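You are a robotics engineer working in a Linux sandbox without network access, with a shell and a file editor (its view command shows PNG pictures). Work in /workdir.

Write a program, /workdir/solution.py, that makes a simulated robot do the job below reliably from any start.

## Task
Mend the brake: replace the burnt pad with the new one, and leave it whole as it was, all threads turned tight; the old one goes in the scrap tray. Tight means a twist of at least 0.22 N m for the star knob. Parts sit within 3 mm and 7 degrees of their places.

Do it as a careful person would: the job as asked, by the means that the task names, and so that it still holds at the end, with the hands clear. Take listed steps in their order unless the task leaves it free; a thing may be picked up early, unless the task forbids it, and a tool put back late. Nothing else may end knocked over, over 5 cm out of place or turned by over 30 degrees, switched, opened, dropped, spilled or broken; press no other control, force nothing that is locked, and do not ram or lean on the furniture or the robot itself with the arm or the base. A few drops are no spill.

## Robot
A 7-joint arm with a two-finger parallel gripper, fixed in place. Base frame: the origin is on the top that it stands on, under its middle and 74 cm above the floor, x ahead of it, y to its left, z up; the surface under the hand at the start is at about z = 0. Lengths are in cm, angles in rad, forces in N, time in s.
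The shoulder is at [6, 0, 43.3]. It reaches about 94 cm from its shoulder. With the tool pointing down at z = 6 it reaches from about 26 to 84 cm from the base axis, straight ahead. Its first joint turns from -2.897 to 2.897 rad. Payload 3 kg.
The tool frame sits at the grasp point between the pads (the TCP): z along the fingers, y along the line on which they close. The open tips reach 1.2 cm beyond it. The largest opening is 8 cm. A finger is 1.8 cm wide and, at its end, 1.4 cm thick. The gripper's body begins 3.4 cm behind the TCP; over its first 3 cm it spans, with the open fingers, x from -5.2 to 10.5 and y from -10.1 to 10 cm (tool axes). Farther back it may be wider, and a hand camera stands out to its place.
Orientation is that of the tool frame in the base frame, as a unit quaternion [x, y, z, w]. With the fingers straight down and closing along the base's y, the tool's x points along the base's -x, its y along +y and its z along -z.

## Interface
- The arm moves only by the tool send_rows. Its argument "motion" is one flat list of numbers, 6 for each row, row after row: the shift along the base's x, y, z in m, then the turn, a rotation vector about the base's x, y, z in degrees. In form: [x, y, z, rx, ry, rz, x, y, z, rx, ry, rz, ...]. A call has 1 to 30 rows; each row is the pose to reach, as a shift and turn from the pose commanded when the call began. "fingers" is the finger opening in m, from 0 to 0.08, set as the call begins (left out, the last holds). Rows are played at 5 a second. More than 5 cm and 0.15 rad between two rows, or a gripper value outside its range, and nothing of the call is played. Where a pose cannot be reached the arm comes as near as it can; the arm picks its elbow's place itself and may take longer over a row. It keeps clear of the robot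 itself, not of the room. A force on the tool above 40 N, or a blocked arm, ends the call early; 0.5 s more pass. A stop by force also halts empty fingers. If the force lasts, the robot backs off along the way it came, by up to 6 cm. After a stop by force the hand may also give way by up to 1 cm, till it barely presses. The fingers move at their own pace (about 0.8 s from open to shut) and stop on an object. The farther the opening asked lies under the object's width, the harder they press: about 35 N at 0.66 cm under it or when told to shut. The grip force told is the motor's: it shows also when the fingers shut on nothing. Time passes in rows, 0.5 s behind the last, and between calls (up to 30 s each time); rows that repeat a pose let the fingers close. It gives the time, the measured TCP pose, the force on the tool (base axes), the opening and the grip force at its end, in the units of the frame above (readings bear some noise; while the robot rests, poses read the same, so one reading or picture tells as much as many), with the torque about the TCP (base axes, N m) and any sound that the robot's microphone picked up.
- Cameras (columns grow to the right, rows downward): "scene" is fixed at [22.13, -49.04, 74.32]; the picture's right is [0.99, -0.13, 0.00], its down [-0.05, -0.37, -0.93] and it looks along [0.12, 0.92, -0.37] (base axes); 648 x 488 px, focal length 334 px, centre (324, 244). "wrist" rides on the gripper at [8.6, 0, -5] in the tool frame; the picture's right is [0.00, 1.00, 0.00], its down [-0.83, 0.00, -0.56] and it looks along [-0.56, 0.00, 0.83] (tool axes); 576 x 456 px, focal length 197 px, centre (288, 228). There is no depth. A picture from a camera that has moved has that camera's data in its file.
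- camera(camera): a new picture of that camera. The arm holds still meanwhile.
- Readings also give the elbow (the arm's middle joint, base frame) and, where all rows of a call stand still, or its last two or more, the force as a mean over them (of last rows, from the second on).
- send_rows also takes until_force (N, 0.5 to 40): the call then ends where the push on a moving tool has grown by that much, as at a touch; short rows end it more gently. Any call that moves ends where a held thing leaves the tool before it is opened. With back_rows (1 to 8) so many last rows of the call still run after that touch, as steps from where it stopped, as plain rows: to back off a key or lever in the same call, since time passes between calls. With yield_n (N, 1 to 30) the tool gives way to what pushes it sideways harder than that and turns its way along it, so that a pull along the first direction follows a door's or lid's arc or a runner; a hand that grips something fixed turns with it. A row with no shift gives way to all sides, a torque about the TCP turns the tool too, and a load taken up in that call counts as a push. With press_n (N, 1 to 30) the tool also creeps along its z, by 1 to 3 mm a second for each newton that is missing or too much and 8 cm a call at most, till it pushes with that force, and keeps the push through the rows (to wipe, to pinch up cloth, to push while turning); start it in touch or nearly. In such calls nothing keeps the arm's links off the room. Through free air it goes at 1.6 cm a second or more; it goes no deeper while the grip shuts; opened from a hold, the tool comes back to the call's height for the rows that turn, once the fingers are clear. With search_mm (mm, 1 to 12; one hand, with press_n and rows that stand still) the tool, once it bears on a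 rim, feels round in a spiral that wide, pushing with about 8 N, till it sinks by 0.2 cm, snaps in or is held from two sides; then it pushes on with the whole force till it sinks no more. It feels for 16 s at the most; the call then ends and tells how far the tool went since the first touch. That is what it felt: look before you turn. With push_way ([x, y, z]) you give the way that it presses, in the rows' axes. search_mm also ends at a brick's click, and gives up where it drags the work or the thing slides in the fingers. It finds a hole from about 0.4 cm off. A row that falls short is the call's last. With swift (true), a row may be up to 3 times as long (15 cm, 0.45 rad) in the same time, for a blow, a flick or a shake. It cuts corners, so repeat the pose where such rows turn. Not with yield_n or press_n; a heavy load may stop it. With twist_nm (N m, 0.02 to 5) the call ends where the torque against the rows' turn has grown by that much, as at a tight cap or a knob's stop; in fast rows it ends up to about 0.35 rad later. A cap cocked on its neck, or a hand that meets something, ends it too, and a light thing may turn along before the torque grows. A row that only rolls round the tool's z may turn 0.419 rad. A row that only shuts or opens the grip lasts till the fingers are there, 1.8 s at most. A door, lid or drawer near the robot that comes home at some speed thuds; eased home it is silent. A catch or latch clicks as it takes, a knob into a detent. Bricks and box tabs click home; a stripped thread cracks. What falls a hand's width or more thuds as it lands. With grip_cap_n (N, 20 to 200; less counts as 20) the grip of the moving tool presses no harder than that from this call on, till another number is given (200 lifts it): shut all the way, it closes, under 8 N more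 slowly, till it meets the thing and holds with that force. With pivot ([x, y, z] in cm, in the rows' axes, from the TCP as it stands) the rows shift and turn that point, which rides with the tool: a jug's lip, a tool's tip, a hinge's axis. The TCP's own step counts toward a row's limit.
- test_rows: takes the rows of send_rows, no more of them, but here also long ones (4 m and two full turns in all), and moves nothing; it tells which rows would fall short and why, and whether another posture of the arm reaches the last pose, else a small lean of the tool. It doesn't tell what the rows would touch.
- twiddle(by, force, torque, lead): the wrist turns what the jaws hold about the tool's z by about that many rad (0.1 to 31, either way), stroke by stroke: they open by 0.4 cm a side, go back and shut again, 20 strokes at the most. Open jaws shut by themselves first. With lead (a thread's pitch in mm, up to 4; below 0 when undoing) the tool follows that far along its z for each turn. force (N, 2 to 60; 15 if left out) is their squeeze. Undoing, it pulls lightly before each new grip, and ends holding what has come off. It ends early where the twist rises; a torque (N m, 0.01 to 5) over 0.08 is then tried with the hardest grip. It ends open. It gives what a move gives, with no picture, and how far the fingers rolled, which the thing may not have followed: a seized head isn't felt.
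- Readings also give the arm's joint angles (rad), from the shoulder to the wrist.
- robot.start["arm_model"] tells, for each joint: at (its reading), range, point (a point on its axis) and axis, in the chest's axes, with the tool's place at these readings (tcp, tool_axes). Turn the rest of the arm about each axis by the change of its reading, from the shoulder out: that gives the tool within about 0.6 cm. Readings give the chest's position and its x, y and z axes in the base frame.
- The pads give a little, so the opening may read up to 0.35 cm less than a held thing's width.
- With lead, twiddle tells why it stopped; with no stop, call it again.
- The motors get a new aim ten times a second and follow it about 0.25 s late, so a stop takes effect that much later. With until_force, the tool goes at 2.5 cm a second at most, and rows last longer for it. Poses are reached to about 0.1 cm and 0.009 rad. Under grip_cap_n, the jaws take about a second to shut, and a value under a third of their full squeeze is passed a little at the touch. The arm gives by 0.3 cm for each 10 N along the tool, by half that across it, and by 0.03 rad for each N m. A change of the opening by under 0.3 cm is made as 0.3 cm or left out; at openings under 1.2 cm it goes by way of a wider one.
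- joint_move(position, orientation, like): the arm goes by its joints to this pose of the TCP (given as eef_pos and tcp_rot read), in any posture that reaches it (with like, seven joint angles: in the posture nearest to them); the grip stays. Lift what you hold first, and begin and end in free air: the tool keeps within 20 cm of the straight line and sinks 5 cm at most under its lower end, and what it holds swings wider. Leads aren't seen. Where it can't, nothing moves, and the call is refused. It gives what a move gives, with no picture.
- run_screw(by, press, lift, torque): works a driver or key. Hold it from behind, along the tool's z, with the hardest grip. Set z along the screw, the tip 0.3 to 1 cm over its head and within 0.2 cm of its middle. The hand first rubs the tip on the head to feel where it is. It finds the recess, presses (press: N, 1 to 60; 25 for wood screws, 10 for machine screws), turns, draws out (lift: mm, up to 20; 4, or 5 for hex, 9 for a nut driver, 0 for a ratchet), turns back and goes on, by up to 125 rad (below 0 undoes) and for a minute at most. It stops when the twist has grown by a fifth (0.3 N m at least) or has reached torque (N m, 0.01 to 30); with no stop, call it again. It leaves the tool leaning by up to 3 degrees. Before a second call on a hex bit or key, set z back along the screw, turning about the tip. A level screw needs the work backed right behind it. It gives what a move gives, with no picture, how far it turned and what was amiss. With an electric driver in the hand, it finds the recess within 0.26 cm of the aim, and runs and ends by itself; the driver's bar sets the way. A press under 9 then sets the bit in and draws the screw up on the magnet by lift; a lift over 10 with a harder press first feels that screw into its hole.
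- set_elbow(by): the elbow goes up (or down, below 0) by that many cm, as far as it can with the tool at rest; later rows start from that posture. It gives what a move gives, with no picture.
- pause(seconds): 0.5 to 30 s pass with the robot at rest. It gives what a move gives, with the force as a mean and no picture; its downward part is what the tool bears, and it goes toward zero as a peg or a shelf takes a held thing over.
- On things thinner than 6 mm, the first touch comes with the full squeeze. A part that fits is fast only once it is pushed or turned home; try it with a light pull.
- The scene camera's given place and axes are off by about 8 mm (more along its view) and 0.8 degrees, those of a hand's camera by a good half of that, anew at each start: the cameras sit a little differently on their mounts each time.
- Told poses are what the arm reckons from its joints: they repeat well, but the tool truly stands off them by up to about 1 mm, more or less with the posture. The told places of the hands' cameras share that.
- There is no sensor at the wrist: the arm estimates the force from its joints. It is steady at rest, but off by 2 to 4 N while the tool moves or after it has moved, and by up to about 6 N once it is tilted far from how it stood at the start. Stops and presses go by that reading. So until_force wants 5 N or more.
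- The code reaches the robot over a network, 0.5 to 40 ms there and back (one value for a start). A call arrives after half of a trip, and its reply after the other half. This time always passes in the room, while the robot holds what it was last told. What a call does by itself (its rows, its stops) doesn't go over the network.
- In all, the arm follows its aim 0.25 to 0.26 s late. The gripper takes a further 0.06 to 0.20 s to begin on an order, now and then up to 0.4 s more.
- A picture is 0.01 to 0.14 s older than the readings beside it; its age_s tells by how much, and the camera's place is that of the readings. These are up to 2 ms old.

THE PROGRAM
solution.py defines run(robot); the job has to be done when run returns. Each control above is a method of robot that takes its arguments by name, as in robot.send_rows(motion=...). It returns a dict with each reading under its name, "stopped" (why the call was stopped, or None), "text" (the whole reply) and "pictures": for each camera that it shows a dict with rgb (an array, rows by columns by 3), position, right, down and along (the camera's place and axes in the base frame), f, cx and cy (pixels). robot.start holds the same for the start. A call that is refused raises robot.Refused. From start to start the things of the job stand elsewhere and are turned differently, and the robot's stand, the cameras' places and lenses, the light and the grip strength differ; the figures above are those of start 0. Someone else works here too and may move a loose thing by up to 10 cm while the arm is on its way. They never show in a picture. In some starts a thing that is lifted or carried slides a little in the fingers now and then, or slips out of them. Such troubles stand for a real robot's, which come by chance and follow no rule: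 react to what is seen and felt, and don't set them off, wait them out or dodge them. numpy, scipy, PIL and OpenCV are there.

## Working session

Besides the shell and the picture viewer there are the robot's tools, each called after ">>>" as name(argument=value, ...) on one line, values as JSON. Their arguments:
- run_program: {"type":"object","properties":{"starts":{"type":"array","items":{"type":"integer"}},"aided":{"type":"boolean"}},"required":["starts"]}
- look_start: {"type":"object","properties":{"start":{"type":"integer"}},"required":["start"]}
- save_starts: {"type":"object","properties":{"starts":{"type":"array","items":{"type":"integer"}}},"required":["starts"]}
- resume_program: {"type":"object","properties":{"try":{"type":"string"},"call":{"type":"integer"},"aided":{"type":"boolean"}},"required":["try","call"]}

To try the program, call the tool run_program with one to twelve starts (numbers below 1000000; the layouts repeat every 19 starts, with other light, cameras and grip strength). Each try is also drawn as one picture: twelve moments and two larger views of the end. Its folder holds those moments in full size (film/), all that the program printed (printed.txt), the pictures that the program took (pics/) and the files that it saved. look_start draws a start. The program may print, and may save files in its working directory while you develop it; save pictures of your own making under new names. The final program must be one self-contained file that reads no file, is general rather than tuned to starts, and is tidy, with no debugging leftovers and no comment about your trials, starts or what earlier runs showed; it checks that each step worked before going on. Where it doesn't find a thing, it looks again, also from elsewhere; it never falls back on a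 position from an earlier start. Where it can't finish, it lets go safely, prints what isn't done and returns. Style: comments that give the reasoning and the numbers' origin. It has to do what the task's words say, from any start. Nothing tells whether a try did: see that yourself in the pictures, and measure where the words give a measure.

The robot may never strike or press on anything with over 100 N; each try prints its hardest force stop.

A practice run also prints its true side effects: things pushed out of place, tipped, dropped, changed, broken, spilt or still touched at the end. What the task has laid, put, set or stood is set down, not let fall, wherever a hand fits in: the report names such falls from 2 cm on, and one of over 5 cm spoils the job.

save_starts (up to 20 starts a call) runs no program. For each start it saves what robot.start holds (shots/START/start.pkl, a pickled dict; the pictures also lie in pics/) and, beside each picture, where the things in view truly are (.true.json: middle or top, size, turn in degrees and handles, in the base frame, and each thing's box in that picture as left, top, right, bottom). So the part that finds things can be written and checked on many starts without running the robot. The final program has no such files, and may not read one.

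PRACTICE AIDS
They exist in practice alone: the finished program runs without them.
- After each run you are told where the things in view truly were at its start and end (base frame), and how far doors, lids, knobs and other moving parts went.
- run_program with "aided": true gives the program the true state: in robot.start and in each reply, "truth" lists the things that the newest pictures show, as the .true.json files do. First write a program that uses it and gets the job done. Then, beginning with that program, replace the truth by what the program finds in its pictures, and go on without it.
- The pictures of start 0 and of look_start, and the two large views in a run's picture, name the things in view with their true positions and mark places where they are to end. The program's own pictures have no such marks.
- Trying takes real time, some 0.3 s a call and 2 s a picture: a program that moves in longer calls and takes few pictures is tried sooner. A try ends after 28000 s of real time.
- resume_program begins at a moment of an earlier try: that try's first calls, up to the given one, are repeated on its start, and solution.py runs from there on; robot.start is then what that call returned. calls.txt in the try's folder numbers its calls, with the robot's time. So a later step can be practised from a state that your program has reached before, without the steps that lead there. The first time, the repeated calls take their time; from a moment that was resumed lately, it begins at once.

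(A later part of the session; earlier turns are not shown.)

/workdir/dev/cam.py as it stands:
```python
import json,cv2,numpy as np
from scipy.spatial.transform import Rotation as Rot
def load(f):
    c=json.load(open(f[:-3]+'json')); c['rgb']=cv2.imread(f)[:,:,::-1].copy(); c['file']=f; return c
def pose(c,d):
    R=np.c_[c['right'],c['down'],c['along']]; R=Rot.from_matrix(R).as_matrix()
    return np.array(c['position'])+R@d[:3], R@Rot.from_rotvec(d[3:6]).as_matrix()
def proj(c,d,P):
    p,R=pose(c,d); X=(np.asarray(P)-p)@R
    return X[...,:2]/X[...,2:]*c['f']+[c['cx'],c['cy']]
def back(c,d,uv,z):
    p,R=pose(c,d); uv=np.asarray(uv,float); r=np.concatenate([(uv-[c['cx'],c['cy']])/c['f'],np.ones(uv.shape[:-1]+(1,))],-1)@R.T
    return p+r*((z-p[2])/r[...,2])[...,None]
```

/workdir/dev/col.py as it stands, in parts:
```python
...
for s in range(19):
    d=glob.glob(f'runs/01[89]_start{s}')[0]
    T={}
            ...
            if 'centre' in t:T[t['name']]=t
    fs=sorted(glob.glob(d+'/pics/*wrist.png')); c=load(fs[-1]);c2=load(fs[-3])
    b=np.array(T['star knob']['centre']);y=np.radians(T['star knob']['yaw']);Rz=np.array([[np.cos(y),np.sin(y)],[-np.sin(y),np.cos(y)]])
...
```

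View /tmp/m.png

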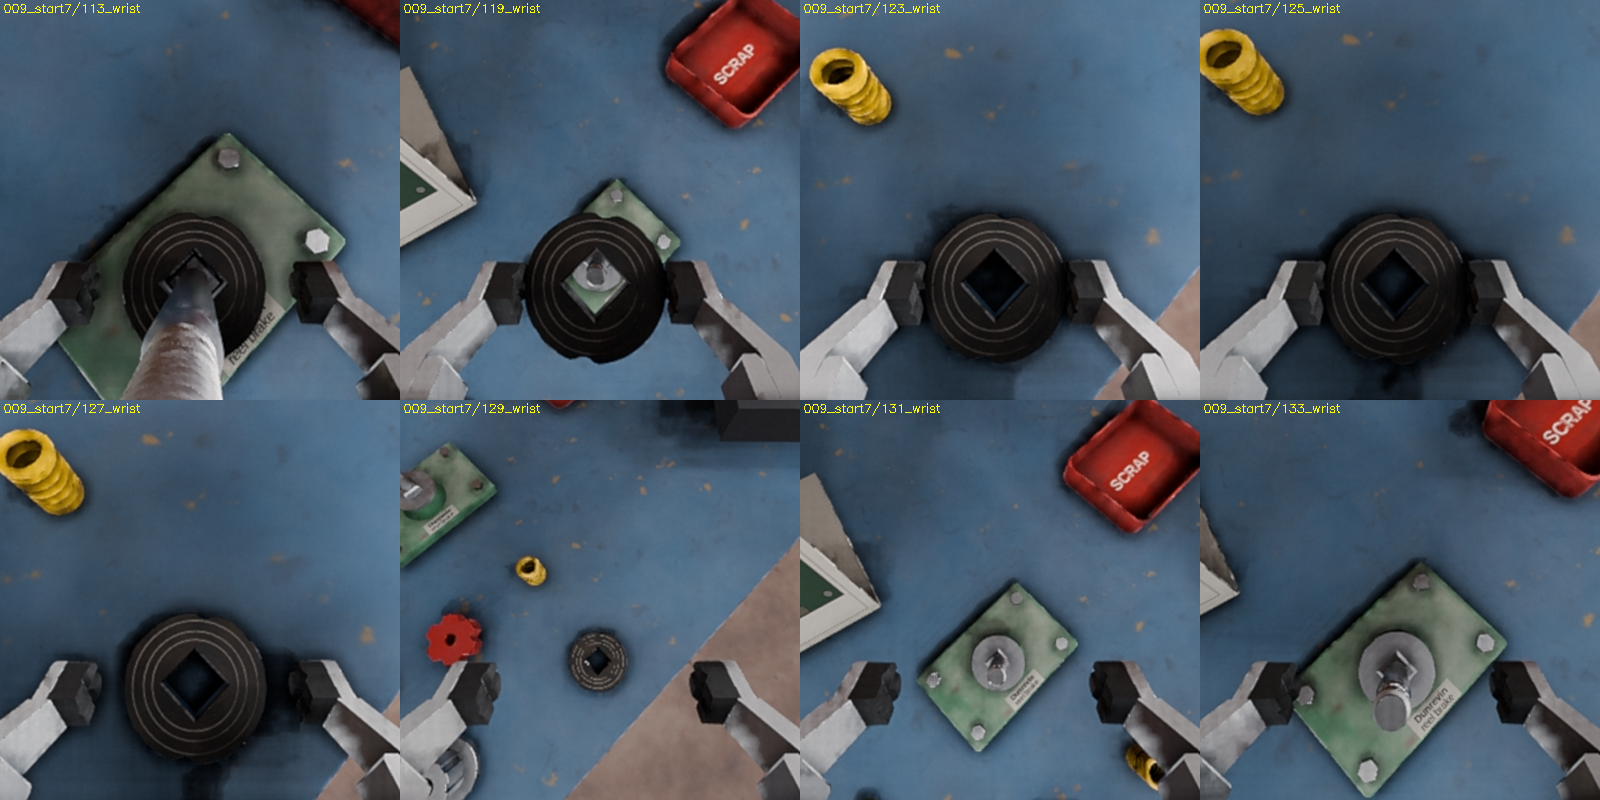

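```bash
cd /workdir; tail -2 runs/018_start0/printed.txt | cut -c1-1200; echo; grep -h -i "twiddle\|stopped" runs/005_start7/printed.txt runs/012_start7/printed.txt | cut -c1-700 | head -8; cat dev/e8.py | head -30; cat runs/012_start7/calls.txt | tail -8 | cut -c1-250
```

```text
{'stopped': None, 'text': 'would fall short: row 1 (row 1: the arm is stretched; short by 64.2 cm and 0.0 rad; no clear posture reaches the last pose from here)', 'would fall short': 'row 1 (row 1: the arm is stretched; short by 64.2 cm and 0.0 rad; no clear posture reaches the last pose from here)', 'truth': [{'name': 'new pad', 'centre': [28.4, 62.7, 0.5], 'size': [5.8, 5.8, 0.9], 'yaw': 165.0, 'tilt': 0, 'foot_top_z': [0.0, 0.9]}, {'name': 'brake hub', 'centre': [15.5, 55.0, 5.6], 'size': [5.8, 5.8, 3.4], 'yaw': -90.0, 'tilt': 0, 'foot_top_z': [3.9, 7.3]}, {'name': 'brass thrust ring', 'centre': [15.5, 55.0, 7.7], 'size': [3.2, 3.2, 0.9], 'yaw': -90.0, 'tilt': 0, 'foot_top_z': [7.3, 8.2]}, {'name': 'yellow spring', 'centre': [15.5, 55.0, 9.8], 'size': [2.4, 2.4, 3.2], 'yaw': -90.0, 'tilt': 0, 'foot_top_z': [8.2, 11.4]}, {'name': 'star knob', 'centre': [15.5, 55.0, 12.6], 'size': [4.8, 4.8, 2.5], 'yaw': -90.0, 'tilt': 0, 'foot_top_z': [11.4, 13.9]}, {'name': 'burnt pad', 'centre': [15.5, 55.0, 3.4], 'size': [5.8, 5.8, 0.9], 'yaw': -90.0, 'tilt': 0, 'foot_top_z': [3.0, 3.9]}, {'name': 'scrap tray', 'top': [20.0, 28.0, 0.3], 'size': [12.8, 9.8], 'yaw': 90.0}, {'name': 'scrap tray',
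{'stopped': None, 'text': 'every row is in reach', 'every row is in reach': '', 'truth': [{'name': 'new pad', 'centre': [28.4, 62.7, 0.5], 'size': [5.8, 5.8, 0.9], 'yaw': 165.0, 'tilt': 0, 'foot_top_z': [0.0, 0.9]}, {'name': 'brake hub', 'centre': [15.5, 55.0, 5.6], 'size': [5.8, 5.8, 3.4], 'yaw': -90.0, 'tilt': 0, 'foot_top_z': [3.9, 7.3]}, {'name': 'brass thrust ring', 'centre': [15.5, 55.0, 7.7], 'size': [3.2, 3.2, 0.9], 'yaw': -90.0, 'tilt': 0, 'foot_top_z': [7.3, 8.2]}, {'name': 'yellow spring', 'centre': [15.5, 55.0, 9.8], 'size': [2.4, 2.4, 3.2], 'yaw': -90.0, 'tilt': 0, 'foot_top_z': [8.2, 11.4]}, {'name': 'star knob', 'centre': [15.5, 55.0, 12.6], 'size': [4.8, 4.8, 2.5], 'yaw': -90.0, 'tilt': 0, 'foot_top_z': [11.4, 13.9]}, {'name': 'burnt pad', 'centre': [15.5, 55.0, 3.4], 'size': [5.8, 5.8, 0.9], 'yaw': -90.0, 'tilt': 0, 'foot_top_z': [3.0, 3.9]}, {'name': 'scrap tray', 'top': [20.0, 28.0, 0.3], 'size': [12.8, 9.8], 'yaw': 90.0}, {'name': 'scrap tray', 'centre': [20.0, 28.0, 1.5], 'size': [14.0, 11.0, 3.0], 'yaw': -90.0, 'tilt': 0, 'foot_top_z': [0.0, 3.0]}], 'pictures': {}}

time: 195.3 | eef_pos: [46.3, 24.4, 15.04] | tcp_rot: [0.747, 0.665, -0.004, 0.007] | contact_force: [-0.5, -1.0, 0.2] | wrist_torque: [0.18, -0.1, -0.16] | gripper_width: 4.71 | gripper_force: 17.4 | joint angles: [-0.456, 0.616, 0.878, 2.389, -1.011, 0.572, -3.346] | fingers rolled: -11.345 | strokes: 5 | stopped: it has come off its thread and is still held
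go [46.65 24.4  13.5 ] -> [46.64, 24.41, 14.67] [2.3, -0.8, 1.6] 4.71 stopped in row 8: the force on the tool changed by
go [46.55 24.4  13.5 ] -> [46.57, 24.36, 14.66] [1.9, -1.1, 1.2] 4.71 stopped in row 7: the force on the tool changed by
go [46.45 24.4  13.5 ] -> [46.4, 24.44, 14.53] [-0.1, -1.5, 1.8] 4.71 stopped in row 8: the force on the tool changed by
go [46.3 24.4 13.5] -> [46.29, 24.39, 14.26] [-0.2, -4.0, 1.5] 4.71 stopped in row 9: the force on the tool changed by
time: 636.9 | eef_pos: [46.28, 24.3, 13.41] | tcp_rot: [-0.381, 0.925, -0.002, -0.005] | contact_force: [1.3, -1.7, -0.9] | mean force: [1.25, -1.57, -0.64] | wrist_torque: [0.03, 0.09, -0.13] | gripper_width: 7.14 | gripper_force: 0.0 | joint angles: [0.51, 0.412, 0.026, 2.459, -0.045, 0.281, -0.204] | fingers rolled: 0.14 | strokes: 2 | stopped: the twist at the wrist rose to the torque asked for
def run(robot):
    a=A.__new__(A); a.r=robot
    a.last=robot.pause(seconds=0.5); a.sync()
    b=np.array([46.3,24.4])
    a.go([40,40.1,18],tool_R(np.radians(70)),fingers=.07);tr(a.pic(),'spring')
    a.go([40,40.1,2.0]);a.go(a.p,fingers=0,hold=7,grip_cap_n=25)
    a.go([40,40.1,16],step=2);a.go([*b,16],step=2);tr(a.pic(),'knob')
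    for off in (.35,.25,.15,0):
        a.go([b[0]+off,b[1],15.2]);a.go([b[0]+off,b[1],13.5],step=.12,until_force=5);tr(a.pic(),'knob')
        if off: a.go([b[0]+off,b[1],15.2],step=.3)
    r=robot.twiddle(by=6,force=20,lead=1.5,torque=0.3); brief(r); tr(a.pic(),'knob')
    for i in range(3):
        r=robot.twiddle(by=20,force=20,lead=1.5,torque=0.3); brief(r); tr(a.pic(),'knob','spring')
        if r['stopped']: break
    a.last=r;a.sync()
    a.go(a.p+[0,0,5]); tr(a.pic(),'knob')
239 548.0 s twiddle
240 548.0 s camera
241 613.7 s twiddle
242 613.7 s camera
243 636.9 s twiddle
244 636.9 s camera
245 638.1 s send_rows
246 638.1 s camera
```

```bash
mkdir -p /workdir/dev/src; cd /workdir/dev/src; cat > 1_shapes.py <<'E'
"""Mend the reel brake: swap the burnt pad for the new one and build the stack up again.

From the top the spindle carries the star knob, the spring, the thrust ring, the hub and the
pad. The first four are taken off and stood on the bench, the burnt pad goes to the scrap tray,
the new pad goes on, and the four return in reverse order; the knob is screwed down to a torque.

Everything is found with the wrist camera, by fitting the outlines of known shapes. Every loose
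thing is looked at just before it is taken, and again in the hand before it is put anywhere.

Lengths are in cm, angles in rad, forces in N. A pose is a 4 x 4 matrix in the base frame.
"""
from dataclasses import dataclass, field, replace

import cv2
import numpy as np
from scipy.optimize import least_squares
from scipy.spatial import cKDTree
from scipy.spatial.transform import Rotation

DEG = np.pi / 180
UP = np.array([0.0, 0.0, 1.0])


class Trouble(Exception):
    """A step did not work out; it may be tried again after a fresh look."""


# ---------------------------------------------------------------------------------------------
# Geometry
# ---------------------------------------------------------------------------------------------

def turn(vector):
    return Rotation.from_rotvec(vector).as_matrix()


def frame(position, rotation):
    pose = np.eye(4)
    pose[:3, :3], pose[:3, 3] = rotation, position
    return pose


def upright(xy, z, yaw):
    return frame([xy[0], xy[1], z], turn(yaw * UP))


def apply(pose, points):
    return np.asarray(points) @ pose[:3, :3].T + pose[:3, 3]


def heading(yaw):
    return np.array([np.cos(yaw), np.sin(yaw), 0.0])


def wrap(angle, period=2 * np.pi):
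    return (angle + period / 2) % period - period / 2


def yaw_of(pose):
    return np.arctan2(pose[1, 0], pose[0, 0])


def tilt_of(pose):
    return np.arccos(np.clip(pose[2, 2], -1, 1))


def gap(a, b):
    """Level distance between two points."""
    return float(np.hypot(a[0] - b[0], a[1] - b[1]))


# ---------------------------------------------------------------------------------------------
# The things. Their sizes were measured in close pictures and between the jaws.
# ---------------------------------------------------------------------------------------------

def circle(radius, count=48):
    angle = np.arange(count) * 2 * np.pi / count
    return radius * np.c_[np.cos(angle), np.sin(angle)]


def rectangle(length, width, corner, count=14):
    """Outline of a rectangle whose corners are cut off by `corner`."""
    sides = []
    for k, (out, along) in enumerate([(length, width), (width, length)] * 2):
        side = np.c_[np.full(count, out / 2), np.linspace(-1, 1, count) * (along / 2 - corner)]
        sides.append(side @ turn(k * 90 * DEG * UP)[:2, :2].T)
    return np.vstack(sides)


def star():
    """The knob: six lobes of radius 2.4, two of them on its y axis, between V notches."""
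    angle = np.arange(90) * 4 * DEG
    radius = np.minimum(2.4, 1.8 + 0.6 * abs(wrap(angle, 60 * DEG)) / (14 * DEG))
    return radius[:, None] * circle(1, 90)


@dataclass(eq=False)
class Shape:
    """A pile of flat slabs about the z axis, with the origin in the middle of the underside."""
    name: str
    colour: str
    slabs: list                 # (outline, lowest z, highest z)
    hole: np.ndarray = None     # outline of the hole that runs through all slabs
    period: float = 0.0         # the turn about z after which it looks the same; 0 if round
    rests: tuple = (0.0,)       # tilts of its axis at which it can lie on the bench
    seat: float = 0.0           # height of its underside in the finished brake
    width: float = 0.0          # its width between the jaws
    grip: float = 0.0           # height of the lowest finger corner over its underside

    def __post_init__(self):
        self.points = np.vstack([np.c_[outline, np.full(len(outline), z)]
                                 for outline, low, high in self.slabs for z in (low, high)])
        self.height = self.points[:, 2].max()
        self.radius = np.hypot(*self.points[:, :2].T).max()
        self.middle = self.height / 2 * UP


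SQUARE_HOLE = rectangle(1.9, 1.9, 0.1, 8)
KNOB = Shape("star knob", "red", [(circle(1.1, 24), 0, 1.0), (star(), 1.0, 2.5)], circle(0.55, 16),
             60 * DEG, (0, 90 * DEG, 180 * DEG), seat=11.4, width=4.8, grip=0.8)
SPRING = Shape("spring", "yellow", [(circle(1.17), 0, 3.2)], circle(0.75, 24),
               rests=(0, 90 * DEG), seat=8.2, width=2.4, grip=0.6)
RING = Shape("thrust ring", "yellow", [(circle(1.6), 0, 0.9)], circle(0.66, 24),
             seat=7.3, width=3.2, grip=0.12)
HUB = Shape("hub", "grey", [(circle(2.9), 0, 0.8), (circle(1.87), 0.8, 3.4)], circle(0.68, 24),
            rests=(0, 111 * DEG, 180 * DEG), seat=3.9, width=3.8, grip=1.1)
OLD_PAD = Shape("burnt pad", "black", [(circle(2.9), 0, 0.9)], SQUARE_HOLE, 90 * DEG,
                seat=3.0, width=5.8, grip=0.12)
NEW_PAD = replace(OLD_PAD, name="new pad", colour="tan")
PLATE = Shape("brake", "green", [(rectangle(14, 9, 0.4), 0, 1.0)], period=180 * DEG)
TRAY = Shape("scrap tray", "red", [(rectangle(14, 11, 1.2), 0, 3.0)], period=180 * DEG)

TRAY_FLOOR, TRAY_WALL = 0.3, 0.6
BOSS_RADIUS, SPINDLE_RADIUS, SPINDLE_TOP = 2.45, 0.6, 12.7

E
cat > 2_vision.py <<'E'

# ---------------------------------------------------------------------------------------------
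# Seeing
# ---------------------------------------------------------------------------------------------

def finger_corners(opening, side):
    """One finger in the tool frame: 1.8 wide, and thicker toward the hand's body."""
    profile = [(0.0, 1.2), (1.6, 1.2), (1.6, 0.0), (2.9, -2.4), (2.9, -3.6), (0.0, -3.6)]
    return np.array([[x, side * (opening / 2 + y), z] for x in (-0.9, 0.9) for y, z in profile])


def disc(radius):
    return cv2.getStructuringElement(cv2.MORPH_ELLIPSE, (2 * radius + 1, 2 * radius + 1))


def sample(image, uv):
    """The image at fractional pixel positions; zero outside it."""
    flat = np.clip(np.nan_to_num(uv), -1e4, 1e4).reshape(len(uv), -1, 2).astype(np.float32)
    values = cv2.remap(image.astype(np.float32), flat, None, cv2.INTER_LINEAR)
    return values.reshape(uv.shape[:-1] + image.shape[2:])


def camera_pose(picture):
    axes = np.column_stack([picture[key] for key in ("right", "down", "along")])
    return frame(picture["position"], Rotation.from_matrix(axes).as_matrix())


class View:
    """One wrist picture, sorted into colours, with the camera's place."""

    BODY_ROW = 388      # the rows below this one show the hand's body

    def __init__(self, picture, hand, opening, mount_error):
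        self.rgb = np.asarray(picture["rgb"], np.float32)
        self.focal, self.centre = picture["f"], np.array([picture["cx"], picture["cy"]])
        self.told = camera_pose(picture)
        self.correct(mount_error)
        self.clear = self._beside_hand(hand, opening)
        self.colours = self._sort_colours()

    def correct(self, error):
        self.pose = self.told @ frame(error[:3], turn(error[3:]))
        self.eye = self.pose[:3, 3]

    def project(self, points):
        local = (np.asarray(points) - self.eye) @ self.pose[:3, :3]
        return local[..., :2] / np.maximum(local[..., 2:], 0.1) * self.focal + self.centre

    def ground(self, uv, z):
        """Where the rays through these pixels meet the level z."""
        flat = (np.asarray(uv, float) - self.centre) / self.focal
        rays = np.concatenate([flat, np.ones_like(flat[..., :1])], -1) @ self.pose[:3, :3].T
        return self.eye + rays * (z - self.eye[2]) / np.minimum(rays[..., 2:], -0.01)

    def _beside_hand(self, hand, opening):
        covered = np.zeros(self.rgb.shape[:2], np.uint8)
        covered[self.BODY_ROW:] = 1
        for side in (-1, 1):
            corners = self.project(apply(hand, finger_corners(opening, side)))
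            cv2.fillConvexPoly(covered, cv2.convexHull(np.int32(corners)), 1)
        return cv2.dilate(covered, disc(3)) == 0

    def _sort_colours(self):
        """Masks by log colour ratios, which stay the same in the arm's deep shadow.

        The bench fills most of every picture, so its blue sets the white balance. The values
        (red, blue) are then: bench (-0.32, 0.22), plate (-0.16, -0.13), knob and tray (1.1, -0.1),
        new pad (0.3, -0.5), brass and spring (0.3, -1.3), hub and burnt pad (0, 0).
        """
        smooth = cv2.GaussianBlur(self.rgb, (0, 0), 0.6) + 2
        light = smooth.max(2)
        red, blue = (np.log(smooth[..., k] / smooth[..., 1]) for k in (0, 2))
        bench = (blue - red > 0.3) & (light > 50)
        if bench.mean() > 0.1:
            red -= np.clip(np.median(red[bench]) + 0.32, -0.1, 0.1)
            blue -= np.clip(np.median(blue[bench]) - 0.22, -0.07, 0.07)
        self.warmth = red - blue
        lit = light > 14
        bench = (self.warmth < -0.27) & (blue > 0.05)
        green = (red < -0.05) & (red + blue < -0.14) & (blue <= 0.05)
        crimson = (red > 0.5) & (blue > -0.55 * red)
        grey = ~bench & ~green & (self.warmth < 0.3)
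        masks = {"blue": bench & lit, "green": green & lit, "red": crimson & lit,
                 "tan": (red > 0.05) & (blue < -0.18) & ~crimson & lit,
                 "yellow": (red > 0) & (blue < -0.3) & ~crimson & lit,
                 "grey": grey & (light > 22), "black": ~bench & ~green & (self.warmth < 0.5),
                 "lit": lit}
        return {name: mask & self.clear for name, mask in masks.items()}

    def silhouette(self, shape, pose):
        def prism(outline, low, high):
            return [np.int32(np.clip(self.project(apply(pose, np.c_[outline, np.full(len(outline), z)])),
                                     -4000, 4000) * 16) for z in (low, high)]

        mask = np.zeros(self.clear.shape, np.uint8)
        for slab in shape.slabs:
            low, high = prism(*slab)
            for face in [low, high, *np.stack([low, high, np.roll(high, 1, 0), np.roll(low, 1, 0)], 1)]:
                cv2.fillPoly(mask, [face], 1, shift=4)
        if shape.hole is not None:
            ends = [cv2.fillPoly(np.zeros_like(mask), [end], 1, shift=4)
                    for end in prism(shape.hole, 0, shape.height)]
            mask &= 1 - (ends[0] & ends[1])
        return mask

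    def shows(self, shape, pose):
        """The share of the shape's silhouette that has its colour; None where it is out of sight."""
        whole = cv2.erode(self.silhouette(shape, pose), disc(1)) > 0
        seen = whole & self.clear
        corners = self.project(apply(pose, shape.points))
        if sample(self.clear, corners).mean() < 0.5 or seen.sum() < max(20, 0.5 * whole.sum()):
            return None
        return self.colours[shape.colour][seen].mean()

    def _outline(self, shape, pose):
        """Points of the shape that lie on its silhouette, and their outward normals in the picture."""
        eye = apply(np.linalg.inv(pose), self.eye)
        walls = list(shape.slabs)
        if shape.hole is not None:
            walls.append((shape.hole[::-1], 0, shape.height))
        points, tangents = [], []
        for outline, low, high in walls:
            along = np.roll(outline, -1, 0) - np.roll(outline, 1, 0)
            faces_eye = ((eye[:2] - outline) * along[:, ::-1]) @ [1, -1] > 0
            for z, cap_faces_eye in ((low, eye[2] < low), (high, eye[2] > high)):
                rim = faces_eye != cap_faces_eye
                points += [[x, y, z] for x, y in outline[rim]]
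                tangents += [[x, y, 0] for x, y in along[rim]]
            for x, y in outline[faces_eye != np.roll(faces_eye, 1)]:
                heights = np.arange(low + 0.2, high - 0.1, 0.2)
                points += [[x, y, z] for z in heights]
                tangents += [UP] * len(heights)
        points, tangents = np.array(points), np.array(tangents)
        uv = self.project(apply(pose, points))
        normals = (self.project(apply(pose, points + 0.01 * tangents)) - uv)[:, ::-1] * [1, -1]
        normals /= np.linalg.norm(normals, axis=1, keepdims=True) + 1e-9
        mask = self.silhouette(shape, pose)
        side = sample(mask, uv - 2 * normals) - sample(mask, uv + 2 * normals)
        keep = (abs(side) > 0.6) & (sample(self.clear, uv) > 0.99)
        return points[keep], (normals * np.sign(side)[:, None])[keep]

    def _edges(self, colour, uv, normals, reach):
        """Along each normal: how far off the colour ends, and whether it ends there at all."""
        steps = np.arange(-reach - 3, reach + 3.1, 0.5)
        lines = uv[:, None] + normals[:, None] * steps[:, None]
        total = np.cumsum(sample(self.colours[colour], lines), 1)
        drop = (2 * total[:, 6:-6] - total[:, :-12] - total[:, 12:]) / 6
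        offsets = steps[6:-6] + 0.25
        best = np.argmax(drop - 0.2 * abs(offsets) / reach, 1)
        found = drop[np.arange(len(uv)), best] > 0.5
        # Blur moves a colour border toward its darker side; the steepest change marks the edge.
        fine = offsets[best, None] + np.arange(-2, 2.1, 0.5)
        profile = sample(self.rgb, uv[:, None] + normals[:, None] * fine[..., None])
        change = np.linalg.norm(profile[:, 2:] - profile[:, :-2], axis=2) ** 4 + 1e-6
        offset = (change * fine[:, 1:-1]).sum(1) / change.sum(1)
        return offset, found & (sample(self.clear, uv + normals * (offset[:, None] + 1.5)) > 0.99)

    def fit(self, shape, pose, freedom, yaw=0.0, reaches=(10, 5, 3, 2)):
        """Move the pose till the shape's outline lies on the picture's edges.

        `freedom` is how far it is expected to be off: three shifts and three turns, in level axes
        turned by `yaw`. Returns the pose and the share of the outline that lies on an edge.
        """
        axes, middle, guess = turn(yaw * UP), apply(pose, shape.middle), pose

        def moved(change):
            shift, rotation = axes @ (change * freedom)[:3], turn(axes @ (change * freedom)[3:])
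            return frame(middle + shift - rotation @ middle, rotation) @ guess

        change, support = np.zeros(6), 0.0
        for reach in reaches:
            points, normals = self._outline(shape, pose)
            if len(points) < 12:
                return guess, 0.0
            uv = self.project(apply(pose, points))
            offset, found = self._edges(shape.colour, uv, normals, reach)

            def miss(trial):
                return ((self.project(apply(moved(trial), points)) - uv) * normals).sum(1) - offset

            slopes = np.column_stack([(miss(change + 0.01 * k) - miss(change)) / 0.01 for k in np.eye(6)])
            for _ in range(4):
                errors = miss(change)
                # Neighbouring points err alike, so each counts as if it were 2 pixels uncertain.
                weighted = slopes.T * found / (1 + (errors / (0.35 * reach)) ** 2) / 2 ** 2
                change = change - np.linalg.solve(weighted @ slopes + np.eye(6), weighted @ errors + change)
            pose, support = moved(change), np.mean(found & (abs(miss(change)) < 1.5))
        return pose, support

    def blobs(self, shape):
        """Patches of the shape's colour that are about its size and lie on the bench or the plate."""
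        mask = cv2.morphologyEx(np.uint8(self.colours[shape.colour]), cv2.MORPH_OPEN, disc(1))
        count, labels, stats, centres = cv2.connectedComponentsWithStats(
            cv2.morphologyEx(mask, cv2.MORPH_CLOSE, disc(2)))
        for k in range(1, count):
            ray = self.ground(centres[k], shape.height / 2) - self.eye
            depth = ray @ self.pose[:3, 2]
            area = stats[k, cv2.CC_STAT_AREA] * (depth / self.focal) ** 3 * self.focal / -ray[2]
            if stats[k, cv2.CC_STAT_AREA] < 25 or not 0.5 < area / shape.radius ** 2 < 14:
                continue
            blob = np.uint8(labels == k)
            around = (cv2.dilate(blob, disc(8)) > cv2.dilate(blob, disc(3))) & self.colours["lit"]
            if around.any() and (self.colours["blue"] | self.colours["green"])[around].mean() > 0.4:
                yield blob, centres[k]

    def overlap(self, shape, pose, blob):
        mask = self.silhouette(shape, pose) & self.clear
        return (mask & blob).sum() / max(1, (mask | blob).sum())

    def find(self, shape, floor=lambda point: 0.0):
        """Every place where the shape seems to rest, as (quality, pose), the best first."""
        finds = []
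        for blob, centre in self.blobs(shape):
            guesses = []
            for tilt in shape.rests:
                span = shape.period if np.sin(tilt) < 0.01 else 2 * np.pi
                for yaw in np.arange(0, max(span, 0.01), 20 * DEG):
                    rotation = turn(yaw * UP) @ turn([0, tilt, 0])
                    lift = floor(self.ground(centre, 1.0)) - (shape.points @ rotation[2]).min()
                    middle = rotation @ shape.points.mean(0)
                    pose = frame(self.ground(centre, lift + middle[2]) - middle, rotation)
                    guesses.append((self.overlap(shape, pose, blob), tilt, pose))
            for tilt in shape.rests:
                pose = max((g for g in guesses if g[1] == tilt), key=lambda g: g[0])[2]
                pose, support = self.fit(shape, pose, ON_BENCH)
                finds.append((support * self.overlap(shape, pose, blob), pose))
        return sorted(finds, key=lambda find: -find[0])

    def specks(self):
        """The middles of the small paint specks on the bench, in pixels."""
        usual = cv2.medianBlur(np.uint8(np.clip(self.warmth * 100 + 128, 0, 255)), 15)
        excess = cv2.GaussianBlur(self.warmth, (0, 0), 0.8) - (usual - 128.0) / 100
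        bench = cv2.erode(cv2.medianBlur(np.uint8(self.colours["blue"]), 15), disc(7))
        count, labels, stats, _ = cv2.connectedComponentsWithStats(np.uint8(excess > 0.13) & bench)
        rows, columns = np.indices(labels.shape)
        weight, u, v = (np.bincount(labels.ravel(), ((excess - 0.11) * factor).ravel(), count)[1:]
                        for factor in (1, columns, rows))
        size = stats[1:, cv2.CC_STAT_AREA]
        return (np.c_[u, v] / weight[:, None])[(size > 2) & (size < 120)]


ON_BENCH = np.array([2.0, 2.0, 0.001, 0.0001, 0.0001, 0.5])


def calibrate(views):
    """How the camera sits off its told place: the error that makes all views agree on the specks.

    Returns the error (shift and turn in the camera's axes) and the number of specks that agree.
    """
    specks = [view.specks() for view in views]
    owner = np.concatenate([np.full(len(s), k) for k, s in enumerate(specks)])
    expected = np.array([0.5] * 3 + [0.01] * 3)     # about 5 mm and half a degree, as specified

    def on_bench(error):
        for view in views:
            view.correct(error)
        return np.vstack([view.ground(s, 0.0) for view, s in zip(views, specks)])

    def misses(error):
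        points = on_bench(error)
        return ((points[a] - points[b])[:, :2] / pixel[:, None]).ravel()

    error, agreeing = np.zeros(6), 0
    for radius in (2.0, 1.5, 1.0, 0.7, 0.5, 0.3, 0.3):
        points = on_bench(error)
        distance = np.linalg.norm(points - np.array([view.eye for view in views])[owner], axis=1)
        a, b = cKDTree(points).query_pairs(radius, output_type="ndarray").T
        useful = (owner[a] != owner[b]) & (np.maximum(distance[a], distance[b]) < 65)
        a, b = a[useful], b[useful]
        pixel = np.hypot(distance[a], distance[b]) / views[0].focal
        error = least_squares(lambda e: np.r_[misses(e), 0.3 * e / expected], error, x_scale=expected,
                              loss="cauchy", f_scale=1.5 * radius).x
        agreeing = int(np.sum(np.hypot(*misses(error).reshape(-1, 2).T) < 0.6))
    on_bench(error)
    return error, agreeing

E
cd /workdir; cat > dev/t.py <<'E'
import sys,glob,json,pickle,time,os
sys.path.insert(0,'/workdir/dev')
exec(''.join(open(f).read() for f in sorted(glob.glob('/workdir/dev/src/*.py'))))
from cam import load
np.set_printoptions(precision=2,suppress=True,linewidth=160)
_s=pickle.load(open('/workdir/shots/0/start.pkl','rb'))
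MOUNT=np.linalg.inv(frame(_s['eef_pos'],Rotation.from_quat(_s['tcp_rot']).as_matrix()))@camera_pose(_s['pictures']['wrist'])
def V(f,opening=8,err=np.zeros(6)):
    c=load(f); v=View(c,camera_pose(c)@np.linalg.inv(MOUNT),opening,err); v.hand=camera_pose(c)@np.linalg.inv(MOUNT); v.file=f; return v
def truth(s):
    T={}
    for n in ('wrist','scene'):
        for t in json.load(open(f'/workdir/shots/{s}/pics/000_{n}.true.json'))['things']:
            if 'centre' in t:T[t['name']]=t
    return T
def draw(v,items,scale=2,crop=None):
    im=v.rgb[:,:,::-1].astype('u1').copy(); im=(255*(im/255.)**0.7).astype('u1')
    e=cv2.morphologyEx(np.uint8(v.clear),cv2.MORPH_GRADIENT,np.ones((2,2)))>0; im[e]=(255,0,255)
    im=cv2.resize(im,None,fx=scale,fy=scale,interpolation=cv2.INTER_CUBIC)
    for sh,po in items:
        P,n=v._outline(sh,po)
        for u in v.project(apply(po,P)): cv2.circle(im,tuple(np.int32(((u+.5)*scale-.5)*16)),14,(0,255,0),-1,shift=4)
    if crop: im=im[int(crop[1]*scale):int(crop[3]*scale),int(crop[0]*scale):int(crop[2]*scale)]
    return np.ascontiguousarray(im)
def grid(L,cols,out):
    while len(L)%cols: L.append(L[0]*0)
    cv2.imwrite(out,np.vstack([np.hstack(L[i:i+cols]) for i in range(0,len(L),cols)]))
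E
cat > dev/t1.py <<'E'
exec(open('/workdir/dev/t.py').read())
for s in range(19):
    d=glob.glob(f'runs/01[89]_start{s}')[0]; T=truth(s); b=T['star knob']
    vs=[V(f) for f in sorted(glob.glob(d+'/pics/*wrist.png'))[1:]]
    t0=time.time()
    f=vs[0].find(PLATE); first=[(round(q,2),round(gap(p[:3,3],b['centre']),1)) for q,p in f]
    e,n=calibrate(vs[1:]); np.save(f'/tmp/cal{s}.npy',e)
    out=[]
    for v in vs[1:]:
        f=v.find(PLATE)
        out.append('%.2f:%5.2f %5.2f %4.1f'%(f[0][0],*(f[0][1][:2,3]-b['centre'][:2]),wrap(yaw_of(f[0][1])-b['yaw']*DEG,np.pi)/DEG)+'+'*(len(f)-1) if f else 'none')
    print(s,first,n,e[:3],e[3:]/DEG,' | '.join(out),'%.1fs'%(time.time()-t0))
E
python3 dev/t1.py
```

```text
0 [(np.float64(0.18), 1.2)] 283 [0.16 0.2  0.08] [-0.25  0.2   0.18] 0.03:-1.97 -2.49 37.8+ | 0.02: 0.40 -5.93 -80.5 | 0.56:-0.01 -0.03  0.0 | 0.12: 1.16  0.71 14.0 | 0.49:-0.02 -0.03  0.3 0.3s
1 [(np.float64(0.07), 2.6)] 263 [-0.68  0.26 -0.08] [-0.31 -0.07 -0.57] 0.03:-2.07 -2.65 40.3+ | 0.02:-0.70 -5.37 -67.3 | 0.54:-0.05  0.17 -0.2 | 0.09: 1.74  2.05 30.5 | 0.50:-0.04  0.09  0.2 0.3s
2 [(np.float64(0.04), 5.0)] 241 [-0.15 -0.21  0.44] [-0.22 -0.44  0.26] 0.10: 2.33  2.43 89.2+ | 0.02: 0.29 -5.59 -76.6 | 0.51:-0.05  0.12 -0.1 | 0.08: 1.69  1.97 29.4 | 0.50:-0.06  0.12 -0.1 0.4s
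3 [(np.float64(0.3), 0.3)] 277 [-0.1  -0.01 -0.44] [-0.09 -0.14  0.34] 0.04:-0.20  4.34 -7.3+ | 0.01: 0.24 -5.01 -67.8 | 0.46:-0.20  0.11 -0.2 | 0.08: 1.56  2.59 35.2 | 0.48:-0.19  0.09 -0.2 0.4s
4 [(np.float64(0.5), 0.2)] 301 [ 0.19  0.16 -0.65] [-0.27  0.04 -0.06] 0.08:-2.56  6.50 -89.7+ | 0.02:-0.67 -4.66 -58.0 | 0.55:-0.02  0.03  0.1 | 0.05: 2.14  1.23 29.3 | 0.53:-0.04 -0.02  0.1 0.4s
5 [(np.float64(0.33), 0.2)] 280 [ 0.48 -0.01 -0.17] [-0.12 -0.46  0.37] 0.02:-0.72  4.25 -54.3 | 0.02:-0.56 -4.71 -55.6 | 0.49: 0.08  0.04 -0.4 | 0.07: 1.86  1.96 30.3 | 0.42:-0.01  0.04 -0.2 0.4s
6 [(np.float64(0.06), 3.9)] 232 [0.09 0.17 0.25] [-0.26 -0.56 -0.27] 0.02:-3.27  3.19 61.7+ | 0.06:-1.51  5.18 -89.6 | 0.58: 0.01  0.13 -0.6 | 0.08: 0.29 -2.62 31.4 | 0.53: 0.03  0.13  0.4 0.3s
7 [(np.float64(0.34), 0.5)] 265 [ 0.28  0.15 -0.24] [-0.22  0.13  0.14] 0.04:-4.61 -0.57 -77.9+ | 0.02:-4.21 -3.25 -51.2 | 0.12:-3.74 -0.07 -89.2+ | 0.09: 2.73  0.05 31.6 | 0.49:-0.10 -0.06 -0.2 0.4s
8 [(np.float64(0.42), 0.4)] 151 [ 0.13  0.31 -1.44] [ 0.2   0.6  -0.44] 0.06:-1.50 -0.94 20.0+ | 0.02: 0.31 -5.82 -79.5 | 0.54:-0.09  0.07 -0.0 | 0.07: 1.66  1.96 29.6 | 0.49:-0.05  0.04 -0.2 0.4s
9 [(np.float64(0.61), 0.7)] 214 [0.58 0.13 0.3 ] [-0.35 -0.13  0.63] 0.05: 2.08  3.72 -73.6+ | 0.03:-0.97 -5.00 -51.3 | 0.53:-0.21 -0.14 -0.6 | 0.09: 1.63  0.62 21.5 | 0.47:-0.16 -0.14 -0.1 0.4s
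10 [(np.float64(0.04), 3.2)] 243 [ 0.21 -0.5  -0.83] [-0.24  0.16 -0.55] 0.03:-1.84  2.92 -42.9+ | 0.02:-0.51 -4.56 -53.7 | 0.56:-0.09 -0.03  0.4 | 0.09: 1.98  1.14 27.9 | 0.49:-0.12 -0.04  0.7 0.4s
11 [(np.float64(0.02), 5.7)] 232 [-0.34  0.45 -0.03] [ 0.01 -0.    0.24] 0.03: 4.44  0.17 -42.0+ | 0.04:-5.60  0.95 -68.3 | 0.54: 0.10  0.20 -0.2 | 0.07: 2.23 -1.76 32.3 | 0.51: 0.02  0.15  0.3 0.3s
12 [(np.float64(0.13), 3.2)] 285 [-0.74  0.28  0.5 ] [ 0.19 -0.09  0.54] 0.04:-2.33 -2.98 38.4+ | 0.06: 0.23 -2.51 -90.0 | 0.56:-0.16 -0.01 -0.7 | 0.06: 1.58  2.43 37.7 | 0.54:-0.17 -0.02 -0.1 0.3s
13 [(np.float64(0.06), 2.9)] 208 [-0.    0.1   0.21] [-0.17 -0.59  0.24] 0.04: 3.00  1.59 -43.7+ | 0.04:-5.76  2.12 -82.5 | 0.56: 0.27  0.00 -0.2 | 0.41: 0.20  0.00 -0.4 | 0.50: 0.18  0.03  0.1 0.3s
14 [(np.float64(0.03), 4.8)] 269 [-0.21  0.05  0.56] [-0.14  0.23  0.13] 0.52: 0.10 -0.17 -0.1 | 0.01:-5.41 -0.02 85.0 | 0.04:-3.50 -2.98 76.7+ | 0.06: 2.56  1.74 -37.2 | 0.02:-4.35 -0.36 -46.2+ 0.4s
15 [(np.float64(0.05), 3.7)] 258 [ 0.14  0.6  -0.28] [0.24 0.34 0.27] 0.02:-0.26  4.22 -53.5+ | 0.07:-2.22 -3.92 -83.8 | 0.55: 0.00  0.09  0.1 | 0.08: 1.87  2.37 35.5 | 0.52:-0.04  0.01  0.1 0.4s
16 [(np.float64(0.08), 3.3)] 234 [-0.4  -0.1  -0.02] [-0.26  0.3   0.28] 0.05:-1.48  1.59 -27.0+ | 0.03:-0.47 -4.63 -54.0 | 0.54:-0.06  0.00 -0.1 | 0.07: 1.74  2.25 32.3 | 0.51:-0.04 -0.06 -0.2 0.4s
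17 [(np.float64(0.52), 0.3)] 264 [-0.52  0.17 -0.02] [ 0.01  0.25 -0.05] 0.02:-6.43 -2.06 70.2+ | 0.02:-3.55 -3.11 -49.7 | 0.54: 0.05  0.12 -0.6 | 0.08: 2.97  0.41 33.8 | 0.53: 0.03  0.12  0.2 0.4s
18 [(np.float64(0.45), 0.5)] 290 [-0.07 -0.16 -0.38] [-0.18  0.04  0.42] 0.05:-0.20  3.79 -11.1+ | 0.02:-0.84 -5.33 -65.4 | 0.55:-0.13  0.10 -0.9 | 0.38:-0.14  0.02 -0.7 | 0.51:-0.13  0.05 -0.1 0.4s
```

```bash
cd /workdir; cat > dev/t2.py <<'E'
exec(open('/workdir/dev/t.py').read())
L=[]
for s,k in ((8,2),(8,3),(1,5),(3,6),(10,6),(12,1)):
    d=glob.glob(f'runs/01[89]_start{s}')[0]; T=truth(s); b=T['star knob']
    v=V(sorted(glob.glob(d+'/pics/*wrist.png'))[k],8,np.load(f'/tmp/cal{s}.npy'))
    im=draw(v,[(PLATE,upright(b['centre'],0,b['yaw']*DEG)),(KNOB,upright(b['centre'],11.4,b['yaw']*DEG))],1.1)
    P=v.project([[-20,-13,10],[15,-13,10],[15,22,10],[-20,22,10]])*1.1
    cv2.polylines(im,[np.int32(P)],True,(0,255,255),1)
    L.append(im)
grid(L,3,'/tmp/m.png')
E
python3 dev/t2.py
```

```text
(no output)
```

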